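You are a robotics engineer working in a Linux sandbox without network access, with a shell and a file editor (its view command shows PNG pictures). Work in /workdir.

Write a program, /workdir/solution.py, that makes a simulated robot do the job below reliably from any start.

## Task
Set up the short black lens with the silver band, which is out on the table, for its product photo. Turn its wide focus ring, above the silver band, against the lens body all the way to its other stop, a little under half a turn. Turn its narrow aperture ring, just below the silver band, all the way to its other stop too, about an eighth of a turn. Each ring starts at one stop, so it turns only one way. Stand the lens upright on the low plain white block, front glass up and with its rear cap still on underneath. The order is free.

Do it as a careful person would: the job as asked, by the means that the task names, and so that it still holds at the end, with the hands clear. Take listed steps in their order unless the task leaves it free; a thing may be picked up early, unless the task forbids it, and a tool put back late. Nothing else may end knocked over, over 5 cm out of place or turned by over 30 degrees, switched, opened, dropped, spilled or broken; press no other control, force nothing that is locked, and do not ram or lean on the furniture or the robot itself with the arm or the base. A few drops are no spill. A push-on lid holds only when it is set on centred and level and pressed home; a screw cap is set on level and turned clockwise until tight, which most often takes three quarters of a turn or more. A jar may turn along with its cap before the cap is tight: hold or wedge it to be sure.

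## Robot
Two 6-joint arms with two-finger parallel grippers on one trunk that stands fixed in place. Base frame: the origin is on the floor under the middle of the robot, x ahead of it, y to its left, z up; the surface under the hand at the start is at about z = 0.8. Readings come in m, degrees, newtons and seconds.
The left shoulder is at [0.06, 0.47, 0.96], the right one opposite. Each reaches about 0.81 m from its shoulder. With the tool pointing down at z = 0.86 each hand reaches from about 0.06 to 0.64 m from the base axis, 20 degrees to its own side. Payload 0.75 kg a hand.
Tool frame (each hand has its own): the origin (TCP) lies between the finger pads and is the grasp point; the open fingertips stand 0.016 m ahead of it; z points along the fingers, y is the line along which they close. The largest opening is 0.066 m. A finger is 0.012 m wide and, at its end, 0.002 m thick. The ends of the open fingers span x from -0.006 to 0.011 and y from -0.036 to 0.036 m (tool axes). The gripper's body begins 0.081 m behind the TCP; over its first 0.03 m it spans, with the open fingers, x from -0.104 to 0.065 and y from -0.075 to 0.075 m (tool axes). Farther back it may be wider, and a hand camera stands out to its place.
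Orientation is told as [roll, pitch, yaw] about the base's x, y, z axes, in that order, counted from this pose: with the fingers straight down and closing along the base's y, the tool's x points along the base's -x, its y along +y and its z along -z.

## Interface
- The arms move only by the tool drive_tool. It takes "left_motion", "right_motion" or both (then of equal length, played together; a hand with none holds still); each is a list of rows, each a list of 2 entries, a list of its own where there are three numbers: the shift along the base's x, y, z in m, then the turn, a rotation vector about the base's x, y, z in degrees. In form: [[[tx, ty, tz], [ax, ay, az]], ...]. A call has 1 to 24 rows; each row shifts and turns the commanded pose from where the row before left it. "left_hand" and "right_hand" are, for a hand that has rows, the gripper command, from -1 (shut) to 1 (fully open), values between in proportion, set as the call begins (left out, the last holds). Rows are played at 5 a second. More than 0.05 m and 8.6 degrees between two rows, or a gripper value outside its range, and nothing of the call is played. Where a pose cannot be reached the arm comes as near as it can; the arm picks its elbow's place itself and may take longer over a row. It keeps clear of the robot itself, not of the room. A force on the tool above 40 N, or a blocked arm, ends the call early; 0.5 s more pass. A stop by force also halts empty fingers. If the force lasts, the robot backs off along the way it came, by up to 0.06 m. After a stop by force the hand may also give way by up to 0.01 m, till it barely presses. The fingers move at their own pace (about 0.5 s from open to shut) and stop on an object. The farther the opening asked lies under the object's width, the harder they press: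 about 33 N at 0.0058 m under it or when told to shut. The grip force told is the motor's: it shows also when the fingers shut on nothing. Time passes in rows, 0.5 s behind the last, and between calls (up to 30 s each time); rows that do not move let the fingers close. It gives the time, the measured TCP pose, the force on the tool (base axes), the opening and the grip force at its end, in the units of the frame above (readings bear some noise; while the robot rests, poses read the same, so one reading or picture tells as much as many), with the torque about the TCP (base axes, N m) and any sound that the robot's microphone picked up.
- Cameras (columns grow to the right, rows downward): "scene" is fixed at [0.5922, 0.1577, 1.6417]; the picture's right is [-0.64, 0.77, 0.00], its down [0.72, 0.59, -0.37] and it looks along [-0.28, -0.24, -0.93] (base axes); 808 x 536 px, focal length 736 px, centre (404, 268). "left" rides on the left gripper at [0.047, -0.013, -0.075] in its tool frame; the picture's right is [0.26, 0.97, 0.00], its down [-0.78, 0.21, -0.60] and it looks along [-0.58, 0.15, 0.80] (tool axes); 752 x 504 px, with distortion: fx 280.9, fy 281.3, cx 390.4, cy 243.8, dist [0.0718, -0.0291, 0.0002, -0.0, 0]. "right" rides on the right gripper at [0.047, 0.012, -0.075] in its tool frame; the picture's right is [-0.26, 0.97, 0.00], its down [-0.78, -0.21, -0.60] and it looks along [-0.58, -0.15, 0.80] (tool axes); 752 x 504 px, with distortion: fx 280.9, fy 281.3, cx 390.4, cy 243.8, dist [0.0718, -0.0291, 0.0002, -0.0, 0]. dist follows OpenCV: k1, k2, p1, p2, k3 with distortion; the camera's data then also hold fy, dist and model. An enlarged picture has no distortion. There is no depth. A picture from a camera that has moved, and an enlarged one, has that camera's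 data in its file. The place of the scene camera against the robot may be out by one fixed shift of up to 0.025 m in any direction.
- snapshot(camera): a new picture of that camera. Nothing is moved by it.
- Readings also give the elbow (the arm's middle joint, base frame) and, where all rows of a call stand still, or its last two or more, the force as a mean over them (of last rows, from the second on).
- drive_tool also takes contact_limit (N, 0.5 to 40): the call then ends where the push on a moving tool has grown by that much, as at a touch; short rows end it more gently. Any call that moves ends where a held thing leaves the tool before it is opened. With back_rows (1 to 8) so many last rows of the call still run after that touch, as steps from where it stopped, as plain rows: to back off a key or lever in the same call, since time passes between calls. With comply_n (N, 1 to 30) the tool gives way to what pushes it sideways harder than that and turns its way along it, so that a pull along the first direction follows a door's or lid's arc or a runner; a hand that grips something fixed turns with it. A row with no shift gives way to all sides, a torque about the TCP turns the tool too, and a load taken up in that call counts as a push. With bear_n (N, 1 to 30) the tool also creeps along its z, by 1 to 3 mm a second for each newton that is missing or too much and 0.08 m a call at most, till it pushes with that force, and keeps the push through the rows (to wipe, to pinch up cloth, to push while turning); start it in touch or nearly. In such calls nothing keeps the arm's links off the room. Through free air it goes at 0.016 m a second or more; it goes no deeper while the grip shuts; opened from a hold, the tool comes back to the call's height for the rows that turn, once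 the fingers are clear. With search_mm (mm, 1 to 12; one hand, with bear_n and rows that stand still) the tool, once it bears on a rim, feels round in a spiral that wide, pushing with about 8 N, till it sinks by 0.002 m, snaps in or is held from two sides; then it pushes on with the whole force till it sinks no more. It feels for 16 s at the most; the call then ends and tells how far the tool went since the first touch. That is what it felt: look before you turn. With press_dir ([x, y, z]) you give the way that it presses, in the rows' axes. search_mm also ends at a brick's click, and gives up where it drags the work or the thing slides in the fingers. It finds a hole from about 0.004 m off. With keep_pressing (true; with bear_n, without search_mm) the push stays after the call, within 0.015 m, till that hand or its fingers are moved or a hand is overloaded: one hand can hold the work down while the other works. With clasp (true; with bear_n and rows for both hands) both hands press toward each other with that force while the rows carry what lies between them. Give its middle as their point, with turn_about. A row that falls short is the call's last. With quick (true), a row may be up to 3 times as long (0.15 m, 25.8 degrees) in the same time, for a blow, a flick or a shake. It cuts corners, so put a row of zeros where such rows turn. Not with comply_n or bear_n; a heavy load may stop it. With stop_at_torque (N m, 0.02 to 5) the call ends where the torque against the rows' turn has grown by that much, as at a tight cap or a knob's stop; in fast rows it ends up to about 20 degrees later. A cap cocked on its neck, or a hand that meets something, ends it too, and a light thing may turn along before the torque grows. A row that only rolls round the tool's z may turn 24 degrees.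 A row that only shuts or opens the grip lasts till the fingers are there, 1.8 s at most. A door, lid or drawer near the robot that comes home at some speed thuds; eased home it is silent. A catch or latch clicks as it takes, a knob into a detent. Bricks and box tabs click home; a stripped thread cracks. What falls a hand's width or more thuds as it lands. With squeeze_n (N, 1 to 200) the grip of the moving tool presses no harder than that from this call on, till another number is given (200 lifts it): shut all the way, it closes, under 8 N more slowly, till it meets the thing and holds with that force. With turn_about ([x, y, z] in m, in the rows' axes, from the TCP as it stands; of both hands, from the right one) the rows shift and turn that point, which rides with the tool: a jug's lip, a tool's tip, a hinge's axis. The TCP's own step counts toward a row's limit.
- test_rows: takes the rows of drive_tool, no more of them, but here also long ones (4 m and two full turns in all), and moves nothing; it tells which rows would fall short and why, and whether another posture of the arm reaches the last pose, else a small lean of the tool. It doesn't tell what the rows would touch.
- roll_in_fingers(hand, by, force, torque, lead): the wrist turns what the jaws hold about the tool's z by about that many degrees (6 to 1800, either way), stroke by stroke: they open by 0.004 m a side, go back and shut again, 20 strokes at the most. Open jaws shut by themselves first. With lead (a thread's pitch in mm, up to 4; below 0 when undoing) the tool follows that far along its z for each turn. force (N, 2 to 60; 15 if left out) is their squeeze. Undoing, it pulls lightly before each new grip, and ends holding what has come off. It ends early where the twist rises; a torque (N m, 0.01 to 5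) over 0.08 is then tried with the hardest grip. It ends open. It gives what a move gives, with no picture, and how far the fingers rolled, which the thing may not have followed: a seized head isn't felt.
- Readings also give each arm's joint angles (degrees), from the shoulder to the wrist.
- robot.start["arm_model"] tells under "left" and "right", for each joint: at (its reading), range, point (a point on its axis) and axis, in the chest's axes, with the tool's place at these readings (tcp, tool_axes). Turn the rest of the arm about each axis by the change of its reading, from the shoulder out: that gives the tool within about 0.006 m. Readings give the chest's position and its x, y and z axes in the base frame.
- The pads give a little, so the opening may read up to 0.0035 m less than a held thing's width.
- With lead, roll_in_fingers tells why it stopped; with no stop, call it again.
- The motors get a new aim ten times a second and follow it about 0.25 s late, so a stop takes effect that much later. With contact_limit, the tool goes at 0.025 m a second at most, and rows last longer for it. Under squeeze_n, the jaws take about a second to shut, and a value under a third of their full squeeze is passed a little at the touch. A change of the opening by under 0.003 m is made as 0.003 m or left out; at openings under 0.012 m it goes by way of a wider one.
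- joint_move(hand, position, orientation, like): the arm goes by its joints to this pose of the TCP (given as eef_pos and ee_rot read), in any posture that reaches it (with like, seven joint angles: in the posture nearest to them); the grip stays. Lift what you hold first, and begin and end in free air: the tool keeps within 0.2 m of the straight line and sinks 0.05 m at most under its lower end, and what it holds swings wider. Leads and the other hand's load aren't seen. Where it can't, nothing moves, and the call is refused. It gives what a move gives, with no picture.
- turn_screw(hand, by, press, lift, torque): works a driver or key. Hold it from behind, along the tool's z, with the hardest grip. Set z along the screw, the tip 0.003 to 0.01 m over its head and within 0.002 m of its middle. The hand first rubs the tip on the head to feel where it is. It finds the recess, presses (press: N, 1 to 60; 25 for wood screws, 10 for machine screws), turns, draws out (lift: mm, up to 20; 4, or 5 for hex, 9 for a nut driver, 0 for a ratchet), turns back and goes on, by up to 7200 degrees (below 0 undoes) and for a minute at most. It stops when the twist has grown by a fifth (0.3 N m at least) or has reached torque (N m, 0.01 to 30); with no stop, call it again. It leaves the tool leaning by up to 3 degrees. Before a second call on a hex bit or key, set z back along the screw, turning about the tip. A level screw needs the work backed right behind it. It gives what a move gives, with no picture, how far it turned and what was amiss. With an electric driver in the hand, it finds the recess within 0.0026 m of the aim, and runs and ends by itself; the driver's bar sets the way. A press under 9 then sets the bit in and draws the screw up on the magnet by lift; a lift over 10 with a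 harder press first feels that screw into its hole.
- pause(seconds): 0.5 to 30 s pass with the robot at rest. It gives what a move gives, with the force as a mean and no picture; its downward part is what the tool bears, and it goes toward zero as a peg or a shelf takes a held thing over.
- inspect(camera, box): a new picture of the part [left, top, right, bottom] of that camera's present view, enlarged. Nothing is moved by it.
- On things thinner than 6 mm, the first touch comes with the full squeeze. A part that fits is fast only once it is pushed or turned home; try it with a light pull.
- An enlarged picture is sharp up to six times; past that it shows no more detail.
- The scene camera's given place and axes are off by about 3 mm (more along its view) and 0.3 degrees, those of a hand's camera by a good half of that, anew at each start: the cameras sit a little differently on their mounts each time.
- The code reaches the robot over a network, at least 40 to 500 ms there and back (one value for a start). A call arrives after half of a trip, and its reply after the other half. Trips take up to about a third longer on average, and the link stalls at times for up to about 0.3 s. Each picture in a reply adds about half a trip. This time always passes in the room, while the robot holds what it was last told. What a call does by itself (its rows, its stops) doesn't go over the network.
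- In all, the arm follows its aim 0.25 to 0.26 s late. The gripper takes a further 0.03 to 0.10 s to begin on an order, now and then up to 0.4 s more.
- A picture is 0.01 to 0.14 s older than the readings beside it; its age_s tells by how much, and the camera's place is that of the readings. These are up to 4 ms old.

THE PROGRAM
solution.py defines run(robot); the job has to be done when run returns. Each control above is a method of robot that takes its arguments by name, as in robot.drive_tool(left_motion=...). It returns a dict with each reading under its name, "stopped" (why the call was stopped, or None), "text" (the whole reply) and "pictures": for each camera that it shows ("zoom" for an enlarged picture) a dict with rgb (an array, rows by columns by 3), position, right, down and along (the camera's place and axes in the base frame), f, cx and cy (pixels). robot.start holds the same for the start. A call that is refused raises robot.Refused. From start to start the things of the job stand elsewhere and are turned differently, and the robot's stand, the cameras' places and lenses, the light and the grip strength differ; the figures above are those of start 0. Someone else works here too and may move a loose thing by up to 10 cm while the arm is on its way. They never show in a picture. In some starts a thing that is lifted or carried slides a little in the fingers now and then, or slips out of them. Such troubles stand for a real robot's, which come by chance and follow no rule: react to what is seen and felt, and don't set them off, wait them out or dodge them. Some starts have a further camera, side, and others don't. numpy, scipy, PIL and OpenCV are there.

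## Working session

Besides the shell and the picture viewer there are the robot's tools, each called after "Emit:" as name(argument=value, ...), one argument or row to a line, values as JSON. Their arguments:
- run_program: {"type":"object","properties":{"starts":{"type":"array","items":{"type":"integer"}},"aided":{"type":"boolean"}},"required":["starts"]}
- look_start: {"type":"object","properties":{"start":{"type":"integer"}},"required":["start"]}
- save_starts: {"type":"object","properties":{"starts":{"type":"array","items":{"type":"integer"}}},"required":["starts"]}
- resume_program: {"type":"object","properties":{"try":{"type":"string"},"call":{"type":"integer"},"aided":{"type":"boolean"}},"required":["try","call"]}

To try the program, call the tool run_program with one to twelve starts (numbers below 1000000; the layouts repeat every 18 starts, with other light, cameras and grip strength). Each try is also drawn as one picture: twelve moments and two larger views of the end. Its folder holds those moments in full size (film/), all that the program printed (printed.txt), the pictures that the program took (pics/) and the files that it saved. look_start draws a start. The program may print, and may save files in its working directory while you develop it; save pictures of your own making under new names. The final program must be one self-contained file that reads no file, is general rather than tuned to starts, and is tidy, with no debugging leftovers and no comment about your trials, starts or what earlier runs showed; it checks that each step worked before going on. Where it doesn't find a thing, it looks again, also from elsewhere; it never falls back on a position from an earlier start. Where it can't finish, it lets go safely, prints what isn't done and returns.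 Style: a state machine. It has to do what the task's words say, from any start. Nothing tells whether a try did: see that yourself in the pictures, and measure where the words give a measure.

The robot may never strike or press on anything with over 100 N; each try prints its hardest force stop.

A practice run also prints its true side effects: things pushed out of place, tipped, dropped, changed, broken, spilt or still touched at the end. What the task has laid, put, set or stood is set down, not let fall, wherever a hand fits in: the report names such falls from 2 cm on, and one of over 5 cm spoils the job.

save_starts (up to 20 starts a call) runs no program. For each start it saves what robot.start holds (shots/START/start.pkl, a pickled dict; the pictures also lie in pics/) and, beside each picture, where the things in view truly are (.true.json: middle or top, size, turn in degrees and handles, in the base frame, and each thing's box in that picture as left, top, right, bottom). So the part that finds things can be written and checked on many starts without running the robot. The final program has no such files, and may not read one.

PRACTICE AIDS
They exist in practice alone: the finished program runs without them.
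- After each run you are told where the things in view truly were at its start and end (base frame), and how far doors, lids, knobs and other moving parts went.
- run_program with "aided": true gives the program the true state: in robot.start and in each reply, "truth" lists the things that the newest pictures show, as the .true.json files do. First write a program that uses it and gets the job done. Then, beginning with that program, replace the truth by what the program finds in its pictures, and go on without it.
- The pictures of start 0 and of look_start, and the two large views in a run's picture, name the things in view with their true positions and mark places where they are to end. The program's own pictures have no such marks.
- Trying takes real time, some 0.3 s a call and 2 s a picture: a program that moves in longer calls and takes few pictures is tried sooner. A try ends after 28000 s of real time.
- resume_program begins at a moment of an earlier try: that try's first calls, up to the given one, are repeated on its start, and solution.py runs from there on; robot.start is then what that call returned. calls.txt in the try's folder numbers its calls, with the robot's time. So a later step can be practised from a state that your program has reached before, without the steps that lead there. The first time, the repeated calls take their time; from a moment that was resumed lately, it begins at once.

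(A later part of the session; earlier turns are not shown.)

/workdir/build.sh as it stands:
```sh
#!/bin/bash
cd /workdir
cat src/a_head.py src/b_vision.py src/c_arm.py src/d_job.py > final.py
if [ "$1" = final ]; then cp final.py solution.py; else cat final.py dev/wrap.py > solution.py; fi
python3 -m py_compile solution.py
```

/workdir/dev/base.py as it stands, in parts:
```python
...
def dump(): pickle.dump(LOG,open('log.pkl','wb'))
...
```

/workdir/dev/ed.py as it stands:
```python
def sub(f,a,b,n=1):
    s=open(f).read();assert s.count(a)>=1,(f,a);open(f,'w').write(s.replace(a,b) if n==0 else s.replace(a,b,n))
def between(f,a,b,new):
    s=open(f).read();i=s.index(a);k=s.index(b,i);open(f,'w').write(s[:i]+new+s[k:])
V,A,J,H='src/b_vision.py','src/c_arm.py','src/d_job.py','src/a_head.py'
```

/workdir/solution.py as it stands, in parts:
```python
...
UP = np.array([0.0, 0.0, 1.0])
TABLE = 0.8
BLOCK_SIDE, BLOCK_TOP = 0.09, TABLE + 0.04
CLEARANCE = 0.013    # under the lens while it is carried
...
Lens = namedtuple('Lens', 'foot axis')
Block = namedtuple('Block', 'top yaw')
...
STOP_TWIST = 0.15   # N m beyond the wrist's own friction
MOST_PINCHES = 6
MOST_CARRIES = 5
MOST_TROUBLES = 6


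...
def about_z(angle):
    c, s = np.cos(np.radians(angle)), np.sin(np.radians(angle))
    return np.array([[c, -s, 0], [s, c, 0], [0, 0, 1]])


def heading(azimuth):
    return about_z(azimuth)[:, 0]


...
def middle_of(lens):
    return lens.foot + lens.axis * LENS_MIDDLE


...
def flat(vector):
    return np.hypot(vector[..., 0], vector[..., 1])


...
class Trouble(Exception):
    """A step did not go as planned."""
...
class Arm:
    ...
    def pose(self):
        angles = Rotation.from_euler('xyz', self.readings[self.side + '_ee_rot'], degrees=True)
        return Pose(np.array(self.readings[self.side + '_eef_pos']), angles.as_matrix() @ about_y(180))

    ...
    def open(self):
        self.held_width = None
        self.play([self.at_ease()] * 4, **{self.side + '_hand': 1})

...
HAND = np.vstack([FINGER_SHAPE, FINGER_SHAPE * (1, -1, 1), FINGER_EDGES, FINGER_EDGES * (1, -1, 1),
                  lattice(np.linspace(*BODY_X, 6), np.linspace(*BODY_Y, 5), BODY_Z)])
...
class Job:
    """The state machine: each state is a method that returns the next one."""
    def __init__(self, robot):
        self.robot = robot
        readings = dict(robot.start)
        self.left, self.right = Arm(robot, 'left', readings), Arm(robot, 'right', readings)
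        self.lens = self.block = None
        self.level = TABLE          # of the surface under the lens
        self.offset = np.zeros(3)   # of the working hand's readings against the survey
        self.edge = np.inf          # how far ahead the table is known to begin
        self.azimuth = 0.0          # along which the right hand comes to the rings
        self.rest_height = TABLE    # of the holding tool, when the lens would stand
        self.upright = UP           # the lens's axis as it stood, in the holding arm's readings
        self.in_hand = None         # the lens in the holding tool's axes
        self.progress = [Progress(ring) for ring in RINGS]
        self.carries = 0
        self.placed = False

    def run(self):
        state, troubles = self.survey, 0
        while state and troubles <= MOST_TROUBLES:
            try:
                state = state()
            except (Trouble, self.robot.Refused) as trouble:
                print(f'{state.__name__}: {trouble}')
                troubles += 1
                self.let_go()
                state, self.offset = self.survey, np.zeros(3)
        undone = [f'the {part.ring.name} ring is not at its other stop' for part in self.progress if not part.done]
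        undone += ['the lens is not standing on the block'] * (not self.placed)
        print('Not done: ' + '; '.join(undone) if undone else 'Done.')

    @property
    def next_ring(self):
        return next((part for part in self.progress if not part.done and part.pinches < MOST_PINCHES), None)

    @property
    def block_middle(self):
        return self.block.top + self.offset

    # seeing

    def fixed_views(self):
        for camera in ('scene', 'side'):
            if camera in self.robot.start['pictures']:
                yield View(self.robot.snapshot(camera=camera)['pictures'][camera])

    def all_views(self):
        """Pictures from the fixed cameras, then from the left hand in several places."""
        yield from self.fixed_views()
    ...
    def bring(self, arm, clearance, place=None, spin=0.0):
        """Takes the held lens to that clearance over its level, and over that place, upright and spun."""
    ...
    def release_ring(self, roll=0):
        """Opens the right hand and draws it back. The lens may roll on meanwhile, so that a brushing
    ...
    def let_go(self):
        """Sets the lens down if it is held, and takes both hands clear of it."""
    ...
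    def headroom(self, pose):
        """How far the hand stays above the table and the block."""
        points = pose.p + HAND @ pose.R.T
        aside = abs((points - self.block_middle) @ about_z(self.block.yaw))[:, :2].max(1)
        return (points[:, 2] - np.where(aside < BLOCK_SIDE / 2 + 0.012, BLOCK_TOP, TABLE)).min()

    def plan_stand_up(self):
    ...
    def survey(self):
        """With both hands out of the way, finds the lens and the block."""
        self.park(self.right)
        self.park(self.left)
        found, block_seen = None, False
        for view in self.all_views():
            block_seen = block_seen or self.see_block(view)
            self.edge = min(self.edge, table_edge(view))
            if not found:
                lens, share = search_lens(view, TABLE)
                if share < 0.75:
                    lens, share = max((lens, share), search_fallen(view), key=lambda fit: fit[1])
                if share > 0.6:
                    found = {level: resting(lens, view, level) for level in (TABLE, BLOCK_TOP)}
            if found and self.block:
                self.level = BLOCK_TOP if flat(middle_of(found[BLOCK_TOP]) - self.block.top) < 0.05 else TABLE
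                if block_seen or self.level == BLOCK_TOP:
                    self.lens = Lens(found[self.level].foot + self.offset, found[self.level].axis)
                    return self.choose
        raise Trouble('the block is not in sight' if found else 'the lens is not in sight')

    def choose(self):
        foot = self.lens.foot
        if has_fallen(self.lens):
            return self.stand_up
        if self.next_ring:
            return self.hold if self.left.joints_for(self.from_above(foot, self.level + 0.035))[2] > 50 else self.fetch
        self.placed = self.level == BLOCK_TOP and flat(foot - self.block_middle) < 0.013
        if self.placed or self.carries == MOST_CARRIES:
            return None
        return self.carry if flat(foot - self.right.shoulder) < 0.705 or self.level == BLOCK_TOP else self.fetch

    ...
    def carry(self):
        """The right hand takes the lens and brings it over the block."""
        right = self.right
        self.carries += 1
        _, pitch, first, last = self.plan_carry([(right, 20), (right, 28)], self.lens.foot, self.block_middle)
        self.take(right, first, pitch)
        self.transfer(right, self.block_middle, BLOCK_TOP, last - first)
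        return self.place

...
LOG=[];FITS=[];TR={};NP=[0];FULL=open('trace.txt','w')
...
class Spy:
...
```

```bash
cd /workdir; python3 - <<'E'
exec(open('dev/ed.py').read())
sub(H,"""MOST_PINCHES = 6
MOST_CARRIES = 5
MOST_TROUBLES = 6
""","""MOST_PINCHES = 6    # for each ring
MOST_SURVEYS = 14   # there is one before and after each part of the job, and one after each mishap
""")
sub(J,"        self.carries = 0\n","")
sub(J,"        self.carries += 1\n","")
sub(J,"if self.placed or self.carries == MOST_CARRIES:","if self.placed:")
between(J,"        state, troubles = self.survey, 0","        undone = [",'''        state, surveys = self.survey, 0
        while state and surveys < MOST_SURVEYS:
            try:
                state = state()
            except (Trouble, self.robot.Refused) as trouble:
                print(f'{state.__name__}: {trouble}')
                self.let_go()
                state, self.offset = self.survey, np.zeros(3)
            surveys += state == self.survey
''')
sub(J,'''        points = pose.p + HAND @ pose.R.T
        aside = abs((points - self.block_middle) @ about_z(self.block.yaw))[:, :2].max(1)
        return (points[:, 2] - np.where(aside < BLOCK_SIDE / 2 + 0.012, BLOCK_TOP, TABLE)).min()
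''','''        points = pose.p + HAND @ pose.R.T
        return (points[:, 2] - np.where(self.over_block(points, 0.012), BLOCK_TOP, TABLE)).min()
''')
sub(J,'''    # seeing
''','''    def over_block(self, points, margin):
        return abs((points - self.block_middle) @ about_z(self.block.yaw))[..., :2].max(-1) < BLOCK_SIDE / 2 + margin

    # seeing
''')
sub(J,"self.level = BLOCK_TOP if flat(middle_of(found[BLOCK_TOP]) - self.block.top) < 0.05 else TABLE","self.level = BLOCK_TOP if self.over_block(middle_of(found[BLOCK_TOP]) + self.offset, 0.005) else TABLE")
E
cat > dev/fake.py <<'E'


# ======== dev: falsified perception and odd drops
def run(robot):
    spy = Spy(robot)
    key = int(abs(robot.start['pictures']['scene']['rgb'].astype(int).sum())) % 100000
    rng = np.random.default_rng(key)
    T0 = {t['name']: t for t in robot.start['truth']}
    mode = MODE(T0); print('mode', mode)
    j = Job(spy)
    for part in j.progress: part.done = mode not in ('lens', 'block')
    if mode in ('lens', 'lens2', 'block'):
        real = j.survey; n = [0]
        def survey():
            r = real(); n[0] += 1
            if n[0] == 1:
                d = heading(rng.uniform(0, 360)) * rng.uniform(0.02, 0.1); print('shift', d * 1e3)
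                if mode == 'block': j.block = Block(j.block.top + d, j.block.yaw)
                else: j.lens = Lens(j.lens.foot + d, UP)
            return r
        j.survey = survey
        if mode != 'lens2': j.turn_ring = lambda: (setattr(j.progress[0], 'done', True), setattr(j.progress[1], 'done', True), j.release_ring(), j.put_back)[-1]
    if mode == 'blind':
        fv = j.fixed_views
        def fixed_views():
            for v in fv():
                v.light[:] = 20 + rng.uniform(0, 3, v.light.shape); v.gray = np.log(v.light); yield v
        j.fixed_views = fixed_views
    if mode == 'offcentre':
        real_place = j.place; m = [0]
        def place():
            m[0] += 1
            if m[0] > 1: return real_place()
            j.bring(j.right, CLEARANCE, j.block_middle + heading(rng.uniform(90, 160)) * rng.uniform(0.025, 0.035))
            j.right.open(); raise Trouble('test drop')
        j.place = place
    try: j.run()
    finally: pickle.dump(LOG,open('log.pkl','wb'));pickle.dump(FITS,open('fits.pkl','wb'))

def MODE(T):
    b = T['low display block']['centre']
    return {0.509:'lens',0.539:'lens',0.452:'lens',0.47:'lens2',0.552:'lens2',0.514:'block',0.573:'block',0.465:'blind',0.512:'blind',0.471:'offcentre',0.532:'offcentre',0.584:'offcentre'}[round(b[0],3)]
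E
./build.sh; cat dev/fake.py >> solution.py; python3 -m py_compile solution.py
```

```text
(no output)
```

Emit:
run_program(
  starts=[0,1,2,3,4,6,7,8,9,10,11,17],
  aided=true,
)

```text
start 0: the program ran to its end; ended at 240 s after 108 calls; force stops 0; side effects: none; picture: runs/020_start0/film.png
truly, at the start (base frame, m): focus ring middle [0.49, 0.09, 0.857], turned to 0.0 degrees (shut 0.0, open 150.0); fixed telephoto aperture ring middle [0.49, 0.09, 0.818], turned to 0.0 degrees (shut 0.0, open 45.0); rear lens cap middle [0.49, 0.09, 0.806], turned -90.0 degrees; low display block middle [0.509, -0.076, 0.82], turned -120.0 degrees; fixed telephoto lens middle [0.49, 0.09, 0.848], turned -90.0 degrees; zip pull middle [0.662, 0.32, 0.86], turned -169.0 degrees
truly, at the end (base frame, m): focus ring middle [0.513, -0.076, 0.897], turned to 0.0 degrees (shut 0.0, open 150.0); fixed telephoto aperture ring middle [0.513, -0.076, 0.858], turned to 0.0 degrees (shut 0.0, open 45.0); rear lens cap middle [0.513, -0.076, 0.846], turned -109.0 degrees; low display block middle [0.509, -0.076, 0.82], turned -120.0 degrees; fixed telephoto lens middle [0.513, -0.076, 0.888], turned -109.0 degrees; fifty-five millimetre lens cap middle [0.65, -0.42, 0.802], turned -90.0 degrees; zip pull middle [0.662, 0.32, 0.86], turned -169.0 degrees
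truly, parts that move: focus ring turns from 0 (shut) to 150 (open) degrees: 0 at the start, 0 to 0 on the way, 0 at the end; fixed telephoto aperture ring turns from 0 (shut) to 45 (open) degrees: 0 at the start, 0 to 0.2 on the way, 0 at the end
mode lens
shift [59.1 79.9  0. ]
fetch: the left camera does not show the lens where it was
Done.

start 1: the program ran to its end; ended at 228 s after 114 calls; force stops 0; side effects: none; picture: runs/020_start1/film.png
truly, at the start (base frame, m): focus ring middle [0.49, 0.04, 0.857], turned to 0.0 degrees (shut 0.0, open 150.0); fixed telephoto aperture ring middle [0.49, 0.04, 0.818], turned to 0.0 degrees (shut 0.0, open 45.0); rear lens cap middle [0.49, 0.04, 0.806], turned -90.0 degrees; low display block middle [0.539, -0.118, 0.82], turned 30.0 degrees; fixed telephoto lens middle [0.49, 0.04, 0.848], turned -90.0 degrees; zip pull middle [0.662, 0.27, 0.86], turned -169.0 degrees
truly, at the end (base frame, m): focus ring middle [0.539, -0.118, 0.897], turned to -0.0 degrees (shut 0.0, open 150.0); fixed telephoto aperture ring middle [0.539, -0.118, 0.858], turned to -0.0 degrees (shut 0.0, open 45.0); low display block middle [0.539, -0.118, 0.82], turned 30.0 degrees; fixed telephoto lens middle [0.539, -0.118, 0.888], turned -115.0 degrees; fifty-five millimetre lens cap middle [0.65, -0.47, 0.802], turned -90.0 degrees; zip pull middle [0.662, 0.27, 0.86], turned -169.0 degrees
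truly, parts that move: focus ring turns from 0 (shut) to 150 (open) degrees: 0 at the start, 0 to 0 on the way, -0 at the end; fixed telephoto aperture ring turns from 0 (shut) to 45 (open) degrees: 0 at the start, 0 to 0 on the way, -0 at the end; battery door turns from 0 (shut) to 110 (open) degrees: 0 at the start, 0 to 0 on the way, 0 at the end; card door turns from 0 (shut) to 120 (open) degrees: -0 at the start, -0 to -0 on the way, -0 at the end; left divider tab turns from -70 (shut) to 70 (open) degrees: -1.3 at the start, -1.3 to -1.3 on the way, -1.3 at the end
mode lens
shift [ 4.3 95.5  0. ]
fetch: the left camera does not show the lens where it was
Done.

start 2: the program ran to its end; ended at 225 s after 121 calls; force stops 0; side effects: none; picture: runs/020_start2/film.png
truly, at the start (base frame, m): focus ring middle [0.44, 0.09, 0.857], turned to 0.0 degrees (shut 0.0, open 150.0); fixed telephoto aperture ring middle [0.44, 0.09, 0.818], turned to 0.0 degrees (shut 0.0, open 45.0); rear lens cap middle [0.44, 0.09, 0.806], turned -90.0 degrees; low display block middle [0.452, -0.107, 0.82], turned 59.0 degrees; fixed telephoto lens middle [0.44, 0.09, 0.848], turned -90.0 degrees; zip pull middle [0.612, 0.32, 0.86], turned -169.0 degrees; zip pull middle [0.69, 0.26, 0.849], turned -91.0 degrees; zip pull middle [0.741, 0.294, 1.031], turned -84.0 degrees
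truly, at the end (base frame, m): focus ring middle [0.452, -0.103, 0.897], turned to 0.0 degrees (shut 0.0, open 150.0); fixed telephoto aperture ring middle [0.452, -0.103, 0.858], turned to 0.0 degrees (shut 0.0, open 45.0); rear lens cap middle [0.452, -0.103, 0.846], turned -104.0 degrees; low display block middle [0.452, -0.107, 0.82], turned 59.0 degrees; fixed telephoto lens middle [0.452, -0.103, 0.888], turned -104.0 degrees; fifty-five millimetre lens cap middle [0.6, -0.42, 0.802], turned -90.0 degrees; zip pull middle [0.612, 0.32, 0.86], turned -169.0 degrees; memory card middle [0.736, -0.273, 0.801], turned -100.0 degrees
truly, parts that move: focus ring turns from 0 (shut) to 150 (open) degrees: 0 at the start, 0 to 0 on the way, 0 at the end; fixed telephoto aperture ring turns from 0 (shut) to 45 (open) degrees: 0 at the start, 0 to 0.4 on the way, 0 at the end
mode lens
shift [ 30.1 -47.4   0. ]
fetch: the left camera does not show the lens where it was
Done.

start 3: the program ran to its end; ended at 123 s after 59 calls; force stops 0; side effects: none; picture: runs/020_start3/film.png
truly, at the start (base frame, m): focus ring middle [0.44, 0.09, 0.857], turned to 0.0 degrees (shut 0.0, open 150.0); fixed telephoto aperture ring middle [0.44, 0.09, 0.818], turned to 0.0 degrees (shut 0.0, open 45.0); rear lens cap middle [0.44, 0.09, 0.806], turned -90.0 degrees; low display block middle [0.47, -0.073, 0.82], turned -96.0 degrees; fixed telephoto lens middle [0.44, 0.09, 0.848], turned -90.0 degrees; zip pull middle [0.612, 0.32, 0.86], turned -169.0 degrees
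truly, at the end (base frame, m): focus ring middle [0.47, -0.079, 0.897], turned to 0.0 degrees (shut 0.0, open 150.0); fixed telephoto aperture ring middle [0.47, -0.079, 0.858], turned to 0.0 degrees (shut 0.0, open 45.0); rear lens cap middle [0.47, -0.079, 0.846], turned -110.0 degrees; low display block middle [0.47, -0.073, 0.82], turned -96.0 degrees; fixed telephoto lens middle [0.47, -0.079, 0.888], turned -110.0 degrees; fifty-five millimetre lens cap middle [0.6, -0.42, 0.802], turned -90.0 degrees; zip pull middle [0.612, 0.32, 0.86], turned -169.0 degrees; memory card middle [0.736, -0.273, 0.801], turned -100.0 degrees; camera battery middle [0.756, -0.176, 0.806], turned -82.0 degrees
truly, parts that move: focus ring turns from 0 (shut) to 150 (open) degrees: 0 at the start, 0 to 0 on the way, 0 at the end; fixed telephoto aperture ring turns from 0 (shut) to 45 (open) degrees: 0 at the start, 0 to 0 on the way, 0 at the end
mode lens2
shift [12.8 49.9  0. ]
Done.

start 4: the program ran to its end; ended at 124 s after 61 calls; force stops 0; side effects: none; picture: runs/020_start4/film.png
truly, at the start (base frame, m): focus ring middle [0.54, 0.14, 0.857], turned to 0.0 degrees (shut 0.0, open 150.0); fixed telephoto aperture ring middle [0.54, 0.14, 0.818], turned to 0.0 degrees (shut 0.0, open 45.0); rear lens cap middle [0.54, 0.14, 0.806], turned -90.0 degrees; low display block middle [0.552, 0.02, 0.82], turned 176.0 degrees; fixed telephoto lens middle [0.54, 0.14, 0.848], turned -90.0 degrees
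truly, at the end (base frame, m): focus ring middle [0.557, 0.018, 0.897], turned to 0.0 degrees (shut 0.0, open 150.0); fixed telephoto aperture ring middle [0.557, 0.018, 0.858], turned to 0.0 degrees (shut 0.0, open 45.0); rear lens cap middle [0.557, 0.018, 0.846], turned -113.0 degrees; low display block middle [0.552, 0.02, 0.82], turned 176.0 degrees; fixed telephoto lens middle [0.557, 0.018, 0.888], turned -113.0 degrees; fifty-five millimetre lens cap middle [0.7, -0.37, 0.802], turned -90.0 degrees
truly, parts that move: focus ring turns from 0 (shut) to 150 (open) degrees: 0 at the start, 0 to 0 on the way, 0 at the end; fixed telephoto aperture ring turns from 0 (shut) to 45 (open) degrees: 0 at the start, 0 to 0 on the way, 0 at the end
mode lens2
shift [65.1 24.1  0. ]
fetch: the left camera does not show the lens where it was
Done.

start 6: the program ran to its end; ended at 199 s after 103 calls; force stops 0; side effects: none; picture: runs/020_start6/film.png
truly, at the start (base frame, m): focus ring middle [0.49, 0.09, 0.857], turned to 0.0 degrees (shut 0.0, open 150.0); fixed telephoto aperture ring middle [0.49, 0.09, 0.818], turned to 0.0 degrees (shut 0.0, open 45.0); rear lens cap middle [0.49, 0.09, 0.806], turned -90.0 degrees; low display block middle [0.514, -0.07, 0.82], turned 38.0 degrees; fixed telephoto lens middle [0.49, 0.09, 0.848], turned -90.0 degrees; zip pull middle [0.662, 0.32, 0.86], turned -169.0 degrees
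truly, at the end (base frame, m): focus ring middle [0.514, -0.07, 0.897], turned to 0.0 degrees (shut 0.0, open 150.0); fixed telephoto aperture ring middle [0.514, -0.07, 0.858], turned to 0.0 degrees (shut 0.0, open 45.0); rear lens cap middle [0.514, -0.07, 0.846], turned -110.0 degrees; low display block middle [0.514, -0.07, 0.82], turned 38.0 degrees; fixed telephoto lens middle [0.514, -0.07, 0.888], turned -110.0 degrees; fifty-five millimetre lens cap middle [0.65, -0.42, 0.802], turned -90.0 degrees; zip pull middle [0.662, 0.32, 0.86], turned -169.0 degrees
truly, parts that move: focus ring turns from 0 (shut) to 150 (open) degrees: 0 at the start, 0 to 0 on the way, 0 at the end; fixed telephoto aperture ring turns from 0 (shut) to 45 (open) degrees: 0 at the start, 0 to 0 on the way, 0 at the end
mode block
shift [27.  15.4  0. ]
Done.

start 7: the program ran to its end; ended at 206 s after 113 calls; force stops 0; side effects: none; picture: runs/020_start7/film.png
truly, at the start (base frame, m): focus ring middle [0.54, 0.04, 0.857], turned to 0.0 degrees (shut 0.0, open 150.0); fixed telephoto aperture ring middle [0.54, 0.04, 0.818], turned to 0.0 degrees (shut 0.0, open 45.0); rear lens cap middle [0.54, 0.04, 0.806], turned -90.0 degrees; low display block middle [0.573, -0.118, 0.82], turned 5.0 degrees; fixed telephoto lens middle [0.54, 0.04, 0.848], turned -90.0 degrees; zip pull middle [0.712, 0.27, 0.86], turned -169.0 degrees
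truly, at the end (base frame, m): focus ring middle [0.573, -0.115, 0.897], turned to 0.0 degrees (shut 0.0, open 150.0); fixed telephoto aperture ring middle [0.573, -0.115, 0.858], turned to 0.0 degrees (shut 0.0, open 45.0); rear lens cap middle [0.573, -0.115, 0.846], turned -131.0 degrees; low display block middle [0.573, -0.118, 0.82], turned 5.0 degrees; fixed telephoto lens middle [0.573, -0.115, 0.888], turned -131.0 degrees
truly, parts that move: focus ring turns from 0 (shut) to 150 (open) degrees: 0 at the start, 0 to 0 on the way, 0 at the end; fixed telephoto aperture ring turns from 0 (shut) to 45 (open) degrees: 0 at the start, 0 to 0.2 on the way, 0 at the end; card door turns from 0 (shut) to 120 (open) degrees: -0 at the start, -0 to -0 on the way, -0 at the end
mode block
shift [-33.8  12.8   0. ]
Done.

start 8: the program ran to its end; ended at 92 s after 47 calls; force stops 0; side effects: none; picture: runs/020_start8/film.png
truly, at the start (base frame, m): focus ring middle [0.44, 0.09, 0.857], turned to 0.0 degrees (shut 0.0, open 150.0); fixed telephoto aperture ring middle [0.44, 0.09, 0.818], turned to 0.0 degrees (shut 0.0, open 45.0); rear lens cap middle [0.44, 0.09, 0.806], turned -90.0 degrees; low display block middle [0.465, -0.085, 0.82], turned -73.0 degrees; fixed telephoto lens middle [0.44, 0.09, 0.848], turned -90.0 degrees; zip pull middle [0.612, 0.32, 0.86], turned -169.0 degrees; zip pull middle [0.69, 0.26, 0.849], turned -91.0 degrees; zip pull middle [0.741, 0.293, 1.031], turned -84.0 degrees; card door middle [0.644, 0.497, 0.936], turned to -0.0 degrees (shut 0.0, open 120.0); battery door middle [0.668, 0.464, 0.915], turned to 0.0 degrees (shut 0.0, open 110.0); flash battery door middle [0.696, 0.407,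 0.873], turned to -0.0 degrees (shut 0.0, open 120.0); flash gun middle [0.709, 0.407, 0.842], turned 153.0 degrees
truly, at the end (base frame, m): focus ring middle [0.464, -0.082, 0.897], turned to 0.0 degrees (shut 0.0, open 150.0); fixed telephoto aperture ring middle [0.464, -0.082, 0.858], turned to 0.0 degrees (shut 0.0, open 45.0); rear lens cap middle [0.464, -0.082, 0.846], turned -102.0 degrees; low display block middle [0.465, -0.085, 0.82], turned -73.0 degrees; fixed telephoto lens middle [0.464, -0.082, 0.888], turned -102.0 degrees; fifty-five millimetre lens cap middle [0.6, -0.42, 0.802], turned -90.0 degrees; memory card middle [0.736, -0.273, 0.801], turned -100.0 degrees; camera battery middle [0.756, -0.177, 0.806], turned -82.0 degrees
truly, parts that move: focus ring turns from 0 (shut) to 150 (open) degrees: 0 at the start, 0 to 0 on the way, 0 at the end; fixed telephoto aperture ring turns from 0 (shut) to 45 (open) degrees: 0 at the start, 0 to 0 on the way, 0 at the end; card door turns from 0 (shut) to 120 (open) degrees: -0 at the start, -0 to -0 on the way, -0 at the end; battery door turns from 0 (shut) to 110 (open) degrees: 0 at the start, 0 to 0 on the way, 0 at the end; flash battery door turns from 0 (shut) to 120 (open) degrees: -0 at the start, -0 to -0 on the way, -0 at the end
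mode blind
Done.

start 9: the program ran to its end; ended at 248 s after 137 calls; force stops 5, the hardest at 40 N; side effects: none; picture: runs/020_start9/film.png
truly, at the start (base frame, m): focus ring middle [0.49, 0.09, 0.857], turned to 0.0 degrees (shut 0.0, open 150.0); fixed telephoto aperture ring middle [0.49, 0.09, 0.818], turned to 0.0 degrees (shut 0.0, open 45.0); rear lens cap middle [0.49, 0.09, 0.806], turned -90.0 degrees; low display block middle [0.512, -0.049, 0.82], turned 77.0 degrees; fixed telephoto lens middle [0.49, 0.09, 0.848], turned -90.0 degrees; zip pull middle [0.662, 0.32, 0.86], turned -169.0 degrees; zip pull middle [0.791, 0.294, 1.031], turned -84.0 degrees; zip pull middle [0.74, 0.26, 0.849], turned -91.0 degrees
truly, at the end (base frame, m): focus ring middle [0.508, -0.037, 0.897], turned to 0.0 degrees (shut 0.0, open 150.0); fixed telephoto aperture ring middle [0.508, -0.037, 0.858], turned to 0.0 degrees (shut 0.0, open 45.0); rear lens cap middle [0.508, -0.037, 0.846], turned -104.0 degrees; low display block middle [0.512, -0.049, 0.82], turned 77.0 degrees; fixed telephoto lens middle [0.508, -0.037, 0.888], turned -104.0 degrees; zip pull middle [0.662, 0.32, 0.86], turned -169.0 degrees; fifty-five millimetre lens cap middle [0.65, -0.42, 0.802], turned -90.0 degrees; zip pull middle [0.74, 0.26, 0.849], turned -91.0 degrees; zip pull middle [0.791, 0.294, 1.031], turned -84.0 degrees
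truly, parts that move: focus ring turns from 0 (shut) to 150 (open) degrees: 0 at the start, 0 to 0 on the way, 0 at the end; fixed telephoto aperture ring turns from 0 (shut) to 45 (open) degrees: 0 at the start, 0 to 0 on the way, 0 at the end; battery door turns from 0 (shut) to 110 (open) degrees: 0 at the start, 0 to 0 on the way, 0 at the end; card door turns from 0 (shut) to 120 (open) degrees: -0 at the start, -0 to -0 on the way, -0 at the end
mode blind
carry: stopped in row 4 (right hand): the force on the tool passed its limit at 40 N (the readings are from after the stop); the commanded pose is now the measured one
letting go: found nothing to set the lens on
carry: the lens has left the right hand
Done.

start 10: the program ran to its end; ended at 210 s after 94 calls; force stops 0; side effects: none; picture: runs/020_start10/film.png
truly, at the start (base frame, m): focus ring middle [0.44, 0.14, 0.857], turned to 0.0 degrees (shut 0.0, open 150.0); fixed telephoto aperture ring middle [0.44, 0.14, 0.818], turned to 0.0 degrees (shut 0.0, open 45.0); rear lens cap middle [0.44, 0.14, 0.806], turned -90.0 degrees; low display block middle [0.471, 0.009, 0.82], turned -137.0 degrees; fixed telephoto lens middle [0.44, 0.14, 0.848], turned -90.0 degrees; zip pull middle [0.612, 0.37, 0.86], turned -169.0 degrees; zip pull middle [0.741, 0.343, 1.031], turned -84.0 degrees; zip pull middle [0.69, 0.31, 0.849], turned -91.0 degrees
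truly, at the end (base frame, m): focus ring middle [0.475, 0.011, 0.897], turned to 0.0 degrees (shut 0.0, open 150.0); fixed telephoto aperture ring middle [0.475, 0.011, 0.858], turned to 0.0 degrees (shut 0.0, open 45.0); rear lens cap middle [0.475, 0.011, 0.846], turned -110.0 degrees; low display block middle [0.471, 0.009, 0.82], turned -137.0 degrees; fixed telephoto lens middle [0.475, 0.011, 0.888], turned -110.0 degrees; fifty-five millimetre lens cap middle [0.6, -0.37, 0.802], turned -90.0 degrees; zip pull middle [0.612, 0.37, 0.86], turned -169.0 degrees; memory card middle [0.736, -0.223, 0.801], turned -100.0 degrees
truly, parts that move: focus ring turns from 0 (shut) to 150 (open) degrees: 0 at the start, 0 to 0 on the way, 0 at the end; fixed telephoto aperture ring turns from 0 (shut) to 45 (open) degrees: 0 at the start, 0 to 0 on the way, 0 at the end
mode offcentre
place: test drop
Done.

start 11: the program ran to its end; ended at 382 s after 208 calls; force stops 0; side effects: none; picture: runs/020_start11/film.png
truly, at the start (base frame, m): focus ring middle [0.49, 0.09, 0.857], turned to 0.0 degrees (shut 0.0, open 150.0); fixed telephoto aperture ring middle [0.49, 0.09, 0.818], turned to 0.0 degrees (shut 0.0, open 45.0); rear lens cap middle [0.49, 0.09, 0.806], turned -90.0 degrees; low display block middle [0.532, -0.063, 0.82], turned 38.0 degrees; fixed telephoto lens middle [0.49, 0.09, 0.848], turned -90.0 degrees
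truly, at the end (base frame, m): focus ring middle [0.533, -0.069, 0.897], turned to 150.0 degrees (shut 0.0, open 150.0); fixed telephoto aperture ring middle [0.533, -0.069, 0.858], turned to 0.0 degrees (shut 0.0, open 45.0); low display block middle [0.533, -0.064, 0.82], turned 38.0 degrees; fixed telephoto lens middle [0.533, -0.069, 0.888], turned 16.0 degrees; fifty-five millimetre lens cap middle [0.65, -0.42, 0.802], turned -90.0 degrees; zip pull middle [0.662, 0.32, 0.86], turned -169.0 degrees
truly, parts that move: focus ring turns from 0 (shut) to 150 (open) degrees: 0 at the start, 0 to 150 on the way, 150 at the end; fixed telephoto aperture ring turns from 0 (shut) to 45 (open) degrees: 0 at the start, 0 to 0 on the way, 0 at the end
mode offcentre
place: test drop
Done.

start 17: the program ran to its end; ended at 170 s after 90 calls; force stops 0; side effects: none; picture: runs/020_start17/film.png
truly, at the start (base frame, m): focus ring middle [0.54, 0.04, 0.857], turned to 0.0 degrees (shut 0.0, open 150.0); fixed telephoto aperture ring middle [0.54, 0.04, 0.818], turned to 0.0 degrees (shut 0.0, open 45.0); rear lens cap middle [0.54, 0.04, 0.806], turned -90.0 degrees; low display block middle [0.584, -0.098, 0.82], turned -126.0 degrees; fixed telephoto lens middle [0.54, 0.04, 0.848], turned -90.0 degrees
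truly, at the end (base frame, m): focus ring middle [0.588, -0.095, 0.897], turned to 0.0 degrees (shut 0.0, open 150.0); fixed telephoto aperture ring middle [0.588, -0.095, 0.858], turned to 0.0 degrees (shut 0.0, open 45.0); rear lens cap middle [0.588, -0.095, 0.846], turned -150.0 degrees; low display block middle [0.584, -0.098, 0.82], turned -125.0 degrees; fixed telephoto lens middle [0.588, -0.095, 0.888], turned -150.0 degrees
truly, parts that move: focus ring turns from 0 (shut) to 150 (open) degrees: 0 at the start, 0 to 0 on the way, 0 at the end; fixed telephoto aperture ring turns from 0 (shut) to 45 (open) degrees: 0 at the start, 0 to 0 on the way, 0 at the end; card door turns from 0 (shut) to 120 (open) degrees: -0 at the start, -0 to -0 on the way, -0 at the end
mode offcentre
place: test drop
Done.
```

```bash
cd /workdir; ls; cat build.sh; wc -l src/*; ls runs 2>/dev/null | tail -20
```

```text
__pycache__
build.sh
dev
final.py
pics
runs
shots
solution.py
src
src_v1
src_v2
src_v3
start0
#!/bin/bash
cd /workdir
cat src/a_head.py src/b_vision.py src/c_arm.py src/d_job.py > final.py
if [ "$1" = final ]; then cp final.py solution.py; else cat final.py dev/wrap.py > solution.py; fi
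python3 -m py_compile solution.py
  128 src/a_head.py
  286 src/b_vision.py
  227 src/c_arm.py
  508 src/d_job.py
 1149 total
019_start0
019_start1
019_start11
019_start13
019_start14
019_start17
019_start6
019_start7
020_start0
020_start1
020_start10
020_start11
020_start17
020_start2
020_start3
020_start4
020_start6
020_start7
020_start8
020_start9
```

```bash
cd /workdir; cat src/a_head.py src/c_arm.py
```

```text
"""Sets a lens up for its product photo.

The left hand holds the lens by its front barrel from above and rolls it, while the right hand
pinches first the aperture ring and then the focus ring, until each is felt at its other stop.
The right hand then stands the lens on the white block, watched by the scene camera.
Lengths are in metres, angles in degrees.
"""
from collections import namedtuple

import cv2
import numpy as np
from scipy.ndimage import map_coordinates
from scipy.optimize import least_squares
from scipy.spatial.transform import Rotation

UP = np.array([0.0, 0.0, 1.0])
TABLE = 0.8
BLOCK_SIDE, BLOCK_TOP = 0.09, TABLE + 0.04
CLEARANCE = 0.013    # under the lens while it is carried
BLOCK_BERTH = 0.12   # from the block's middle to that of a lens on the table

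# The lens as a stack of cylinders, from its foot up: bottom, top, radius, 1 if silver.
PROFILE = np.array([
    (0.0000, 0.0118, 0.0292, 0),   # rear cap
    (0.0118, 0.0156, 0.0289, 1),   # mount
    (0.0156, 0.0214, 0.0316, 0),   # aperture ring, grip
    (0.0214, 0.0270, 0.0309, 0),   # aperture ring, numbers
    (0.0270, 0.0344, 0.0322, 1),   # silver band
    (0.0344, 0.0375, 0.0318, 0),
    (0.0375, 0.0443, 0.0329, 0),   # focus ring, scale
    (0.0443, 0.0701, 0.0333, 0),   # focus ring, grip
    (0.0701, 0.0715, 0.0320, 0),
    (0.0715, 0.0890, 0.0300, 0),   # front barrel
])
LENS_MIDDLE, LENS_RADIUS = 0.045, PROFILE[:, 2].max()

# Outline of the open finger on the tool's +y side, as the hand's camera sees it (tool axes).
FINGER_EDGES = np.array([(-0.0149, 0.0363, -0.0237), (-0.0020, 0.0332, 0.0163),
                         (0.0079, 0.0336, 0.0174), (0.0148, 0.0437, -0.0126)])
FINGER_SHAPE = np.array([(-0.0330, 0.0406, -0.080), (-0.0020, 0.0332, 0.0163), (0.0079, 0.0336, 0.0174),
                         (0.0225, 0.0550, -0.046), (0.0200, 0.0700, -0.060), (-0.0300, 0.0700, -0.080)])
OPEN_WIDTH = 0.066
BODY_X, BODY_Y, BODY_Z = (-0.104, 0.065), (-0.075, 0.075), (-0.14, -0.081)   # the gripper's body (tool axes)

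Pose = namedtuple('Pose', 'p R')
Lens = namedtuple('Lens', 'foot axis')
Block = namedtuple('Block', 'top yaw')
Ring = namedtuple('Ring', 'name span height short pitch widths squeeze lift lead')

# For each ring: its travel; the height of the pinch on the lens and how far short of the lens's axis
# the fingertips end; the right hand's pitch; the openings that tell a good pinch, and its force; how
# high the lens is held meanwhile; and how far the left hand begins turned from the right one's way.
RINGS = (Ring('aperture', 45, 0.0240, -0.007, 20, (0.0610, 0.0637), 20, 0.028, 20),
         Ring('focus', 150, 0.0600, 0.006, 12, (0.0625, 0.0665), 15, 0.012, 85))

STOP_TWIST = 0.15   # N m beyond the wrist's own friction
MOST_PINCHES = 6    # for each ring
MOST_SURVEYS = 14   # there is one before and after each part of the job, and one after each mishap


# ---------------------------------------------------------------- geometry

def turn(vector):
    return Rotation.from_rotvec(vector, degrees=True).as_matrix()


def turn_between(first, second):
    return Rotation.from_matrix(second @ first.T).as_rotvec(degrees=True)


def about_y(angle):
    c, s = np.cos(np.radians(angle)), np.sin(np.radians(angle))
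    return np.array([[c, 0, s], [0, 1, 0], [-s, 0, c]])


def about_z(angle):
    c, s = np.cos(np.radians(angle)), np.sin(np.radians(angle))
    return np.array([[c, -s, 0], [s, c, 0], [0, 0, 1]])


def heading(azimuth):
    return about_z(azimuth)[:, 0]


def azimuth_of(vector):
    return np.degrees(np.arctan2(vector[1], vector[0]))


def angle_between(a, b):
    return np.degrees(np.arctan2(np.linalg.norm(np.cross(a, b)), a @ b))


def frame_of(axis):
    """The shortest rotation that takes the vertical onto axis."""
    normal = np.cross(UP, axis)
    return turn(normal / (np.linalg.norm(normal) + 1e-12) * angle_between(UP, axis))


def aim(azimuth, pitch):
    """Tool axes for fingers that point along azimuth, pitch below level, and close sideways."""
    return about_z(azimuth) @ about_y(90 + pitch)


def middle_of(lens):
    return lens.foot + lens.axis * LENS_MIDDLE


def has_fallen(lens):
    return lens.axis[2] < 0.7


def flat(vector):
    return np.hypot(vector[..., 0], vector[..., 1])


def lattice(*axes):
    return np.stack(np.meshgrid(*axes, indexing='ij'), -1).reshape(-1, len(axes))


def peaks(points, scores, count, apart):
    """The best points that lie at least `apart` from each other."""
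    scores, found = scores.copy(), []
    while len(found) < count and scores.max() > 0:
        found.append(points[scores.argmax()])
        scores[np.linalg.norm(points - found[-1], axis=1) < apart] = 0
    return found


# ---------------------------------------------------------------- arms

class Trouble(Exception):
    """A step did not go as planned."""


class Stopped(Trouble):
    """The robot ended a move early."""


class Arm:
    """One arm with its gripper and camera.

    Joints are waist, shoulder, elbow, forearm twist, wrist bend and wrist roll. They sag and
    stick, so every move leads them by their friction and ends with a small fading shake that
    leaves them in the middle of their dead bands, where they stay."""

    SHAKE = (1.1, 1.1, -0.9, -0.9, 0.7, 0.7, 0, 0)
    LIMITS = np.array([120, 90, 160, 165, 104, 172])

    def __init__(self, robot, side, readings):
        self.robot, self.side, self.readings = robot, side, readings
        model, chest = robot.start['arm_model'][side], np.array(robot.start['chest position'])
        points = np.array(model['point'])
        self.shoulder = chest + points[1]
        self.upper, self.fore, self.hand = np.linalg.norm(
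            np.diff([points[1], points[3], points[5], model['tcp']], axis=0), axis=1)
        self.sense = np.sign(model['axis'][0][2])
        self.bend_sign = 1
        self.command = self.pose
        self.bias = np.zeros(6)
        self.held_width = None
        view, tool = View(robot.start['pictures'][side]), self.pose
        self.mount = Pose(tool.R.T @ (view.eye - tool.p), view.axes @ tool.R)
        self.finger_shift, self.finger_share = finger_offset(view, tool)

    # readings

    @property
    def pose(self):
        angles = Rotation.from_euler('xyz', self.readings[self.side + '_ee_rot'], degrees=True)
        return Pose(np.array(self.readings[self.side + '_eef_pos']), angles.as_matrix() @ about_y(180))

    @property
    def width(self):
        return self.readings[self.side + '_width']

    @property
    def twist(self):
        """Torque on the tool about the vertical."""
        return self.readings[self.side + '_ft_torque'][2]

    def look(self):
        """A picture from the hand's camera, placed so that it is true to the fingers."""
        view = View(self.robot.snapshot(camera=self.side)['pictures'][self.side])
        axes = view.axes.T @ self.mount.R
        tool = Pose(view.eye - axes @ self.mount.p, axes)
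        if self.finger_share < 0.95 and self.width > OPEN_WIDTH - 0.0003:
            shift, share = finger_offset(view, tool)
            if share > self.finger_share:
                self.finger_shift, self.finger_share = shift, share
        view.eye -= tool.R @ self.finger_shift * (self.finger_share > 0.5)
        shape = FINGER_SHAPE - (0, (OPEN_WIDTH - self.width) / 2, 0)
        for side in (1, -1):
            view.hide(tool.p + (shape * (1, side, 1)) @ tool.R.T)
        return view

    # kinematics

    def pose_at(self, q):
        upper, fore = about_z(q[0]) @ about_y(q[1]), about_z(q[0]) @ about_y(q[1] + q[2])
        tool = fore @ about_z(q[3]) @ about_y(q[4]) @ about_z(q[5])
        return Pose(self.shoulder + upper[:, 2] * self.upper + fore[:, 2] * self.fore + tool[:, 2] * self.hand, tool)

    def joints_for(self, pose):
        wrist = pose.p - pose.R[:, 2] * self.hand - self.shoulder
        span, a, b = np.linalg.norm(wrist), self.upper, self.fore
        cosines = [(a * a + span * span - b * b) / (2 * a * span), (span * span - a * a - b * b) / (2 * a * b)]
        inner, elbow = np.degrees(np.arccos(np.clip(cosines, -1, 1)))
        waist, shoulder = azimuth_of(wrist), angle_between(UP, wrist) - inner
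        rest, sign = (about_z(waist) @ about_y(shoulder + elbow)).T @ pose.R, self.bend_sign
        return np.array([waist, shoulder, elbow, azimuth_of(rest[:, 2] * sign), sign * angle_between(UP, rest[:, 2]),
                         azimuth_of(rest[2] * (-sign, sign, 0))])

    def reaches(self, pose, margin=1.0):
        """Whether the pose is clear of the joints' limits, a straight elbow and a straight wrist."""
        q = self.joints_for(pose)
        return (abs(q) < self.LIMITS).all() and q[2] > 12 + 20 * margin and abs(q[4]) > 5 + 15 * margin

    def friction(self, q):
        """Sag and half the dead band of each joint."""
        tool = self.pose_at(q)
        wrist = flat(tool.p - tool.R[:, 2] * self.hand - self.shoulder)
        sag = np.array([0, 3.3 * wrist + flat(tool.p - self.shoulder) - 0.75, 0.5, 0, 0.2 * flat(tool.R[:, 2]), 0])
        if self.held_width:
            reach = flat(tool.p - self.shoulder)
            sag[1:3] += 0.9 * reach, 0.9 * (reach - self.upper * np.sin(np.radians(q[1])))
        return sag + self.bias, np.array([0.2, 0.2 + 2.15 * wrist, 0.47, 0.25, 0.35, 0.3])

    # motion

    def note(self, reply):
        self.readings.update(reply)
        if reply['stopped']:
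            self.command = self.pose
        if self.held_width and self.width < self.held_width - 0.004:
            self.held_width = None
            raise Trouble(f'the lens has left the {self.side} hand')
        if reply['stopped']:
            raise Stopped(reply['stopped'])

    def rows_through(self, path):
        rows = []
        for pose in map(self.pose_at, path):
            shift, spin = pose.p - self.command.p, turn_between(self.command.R, pose.R)
            parts = int(max(np.linalg.norm(shift) / 0.049, np.linalg.norm(spin) / 8.5)) + 1
            rows += [[(shift / parts).tolist(), (spin / parts).tolist()]] * parts
            self.command = pose
        return rows

    def play(self, path, **options):
        rows = self.rows_through(path)
        for chunk in np.array_split(np.arange(len(rows)), (len(rows) + 23) // 24):
            self.note(self.robot.drive_tool(**{self.side + '_motion': [rows[i] for i in chunk]}, **options))

    def line_to(self, goal, step, by_turns=False):
        """Joint commands along the straight line to goal, and how far each then leads into its dead band.

        By turns, the shoulder and the elbow never pull at the same time."""
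        start = self.pose
        spin = turn_between(start.R, goal.R)
        q, lead, path = self.joints_for(start), np.zeros(6), []
        hoist = (q[1] - self.joints_for(goal)[1]) * bool(self.held_width)
        count = int(max(np.linalg.norm(goal.p - start.p) / step, np.linalg.norm(spin) / 6, hoist / 0.9)) + 1
        for share in np.arange(1, count + 1) / count:
            pose = Pose(start.p + (goal.p - start.p) * share, turn(spin * share) @ start.R)
            if not self.reaches(pose, margin=0):
                raise Trouble(f'the {self.side} arm cannot reach there')
            last, q = q, self.joints_for(pose)
            sag, band = self.friction(q)
            lead = np.clip(lead + (q - last) / 0.2, -0.85, 0.85)
            command, joint = q - sag + lead * band, np.arange(6)
            if by_turns:
                path += [np.where(joint == 2, last - sag, command)] * 2 + [np.where(joint == 1, q - sag, command)] * 2
            else:
                path.append(command)
        if by_turns:
            lead[2] = lead[1]
        return path, lead

    def move(self, goal, step=0.025, tolerance=0.01):
        """Goes straight to goal, till the tool is within tolerance, and half of it across the fingers.

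        Under a load the joints' friction alone can trip the stop on force: then they go on by turns."""
        q, stops = self.joints_for(goal), 0
        for _ in range(5):
            path, lead = self.line_to(goal, step, by_turns=stops > 0)
            sag, band = self.friction(q)
            try:
                self.play(path + [q - sag + band * np.where(lead < 0, -1, 1) * size for size in self.SHAKE])
            except Stopped:
                stops += 1
                if stops > 2 or not self.held_width:
                    raise
                continue
            self.bias += np.clip(self.joints_for(self.pose) - q, -1, 1) * (0.3, 0.6, 0.5, 0.2, 0.4, 0.2)
            miss = self.pose.p - goal.p
            if np.linalg.norm(miss) < tolerance and abs(miss @ goal.R[:, 1]) < tolerance / 2:
                break

    def shift(self, by, **options):
        self.move(Pose(self.pose.p + by, self.pose.R), **options)

    def swing(self, goal, bend_sign):
        """Goes to goal by the joints, through free air, into the posture with that wrist bend."""
        self.bend_sign = bend_sign
        q = self.joints_for(goal)
        like = [q[0] * self.sense, q[1] - 11, 0, q[2] + 11, q[3] * self.sense, q[4], q[5] * self.sense]
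        angles = Rotation.from_matrix(goal.R @ about_y(180)).as_euler('xyz', degrees=True)
        reply = self.robot.joint_move(hand=self.side, position=goal.p.tolist(), orientation=angles.tolist(),
                                      like=[float(angle) for angle in like])
        self.command, self.bias = goal, np.zeros(6)
        self.note(reply)

    def at_ease(self):
        """The joint command under which the arm stays where it is without pushing."""
        q = self.joints_for(self.pose)
        return q - self.friction(q)[0]

    def roll_path(self, by, rows):
        q = self.joints_for(self.command)
        return [q - np.eye(6)[5] * by * (row + 1) / rows for row in range(rows)]

    def roll(self, by, speed=8.0):
        """Turns the downward tool anticlockwise, seen from above, by its last joint. Returns how far it went."""
        before, path = self.joints_for(self.pose)[5], self.roll_path(by, int(abs(by) / speed) + 1)
        try:
            self.play(path + path[-1:] * 2)
        except Stopped:
            self.play([self.at_ease()] * 2)
        return before - self.joints_for(self.pose)[5]

    def close(self, squeeze):
        self.play([self.joints_for(self.command)] * 6, **{self.side + '_hand': -1, 'squeeze_n': squeeze})

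    def open(self):
        self.held_width = None
        self.play([self.at_ease()] * 4, **{self.side + '_hand': 1})

    def touch_down(self, drop):
        """Lowers what the hand holds by about drop, till it stands."""
        floor = self.pose.p[2] - drop
        if drop > 0.012:
            self.shift(-UP * (drop - 0.008), step=0.008)
        start, heights = self.pose, []
        for depth in np.arange(0.004, start.p[2] - floor + 0.06, 0.004):
            q = self.joints_for(Pose(start.p - UP * depth, start.R))
            sag, band = self.friction(q)
            lead = np.clip((q - self.joints_for(start)) / 0.3, -0.85, 0.85)
            self.play([q - sag + lead * band] * 2)
            heights.append(self.pose.p[2])
            stalled = len(heights) > 2 and heights[-3] - heights[-1] < 0.0025
            if stalled and heights[-1] - start.p[2] + depth > 0.007 and self.readings[self.side + '_force'][2] > 5:
                return
        raise Trouble('found nothing to set the lens on')
```

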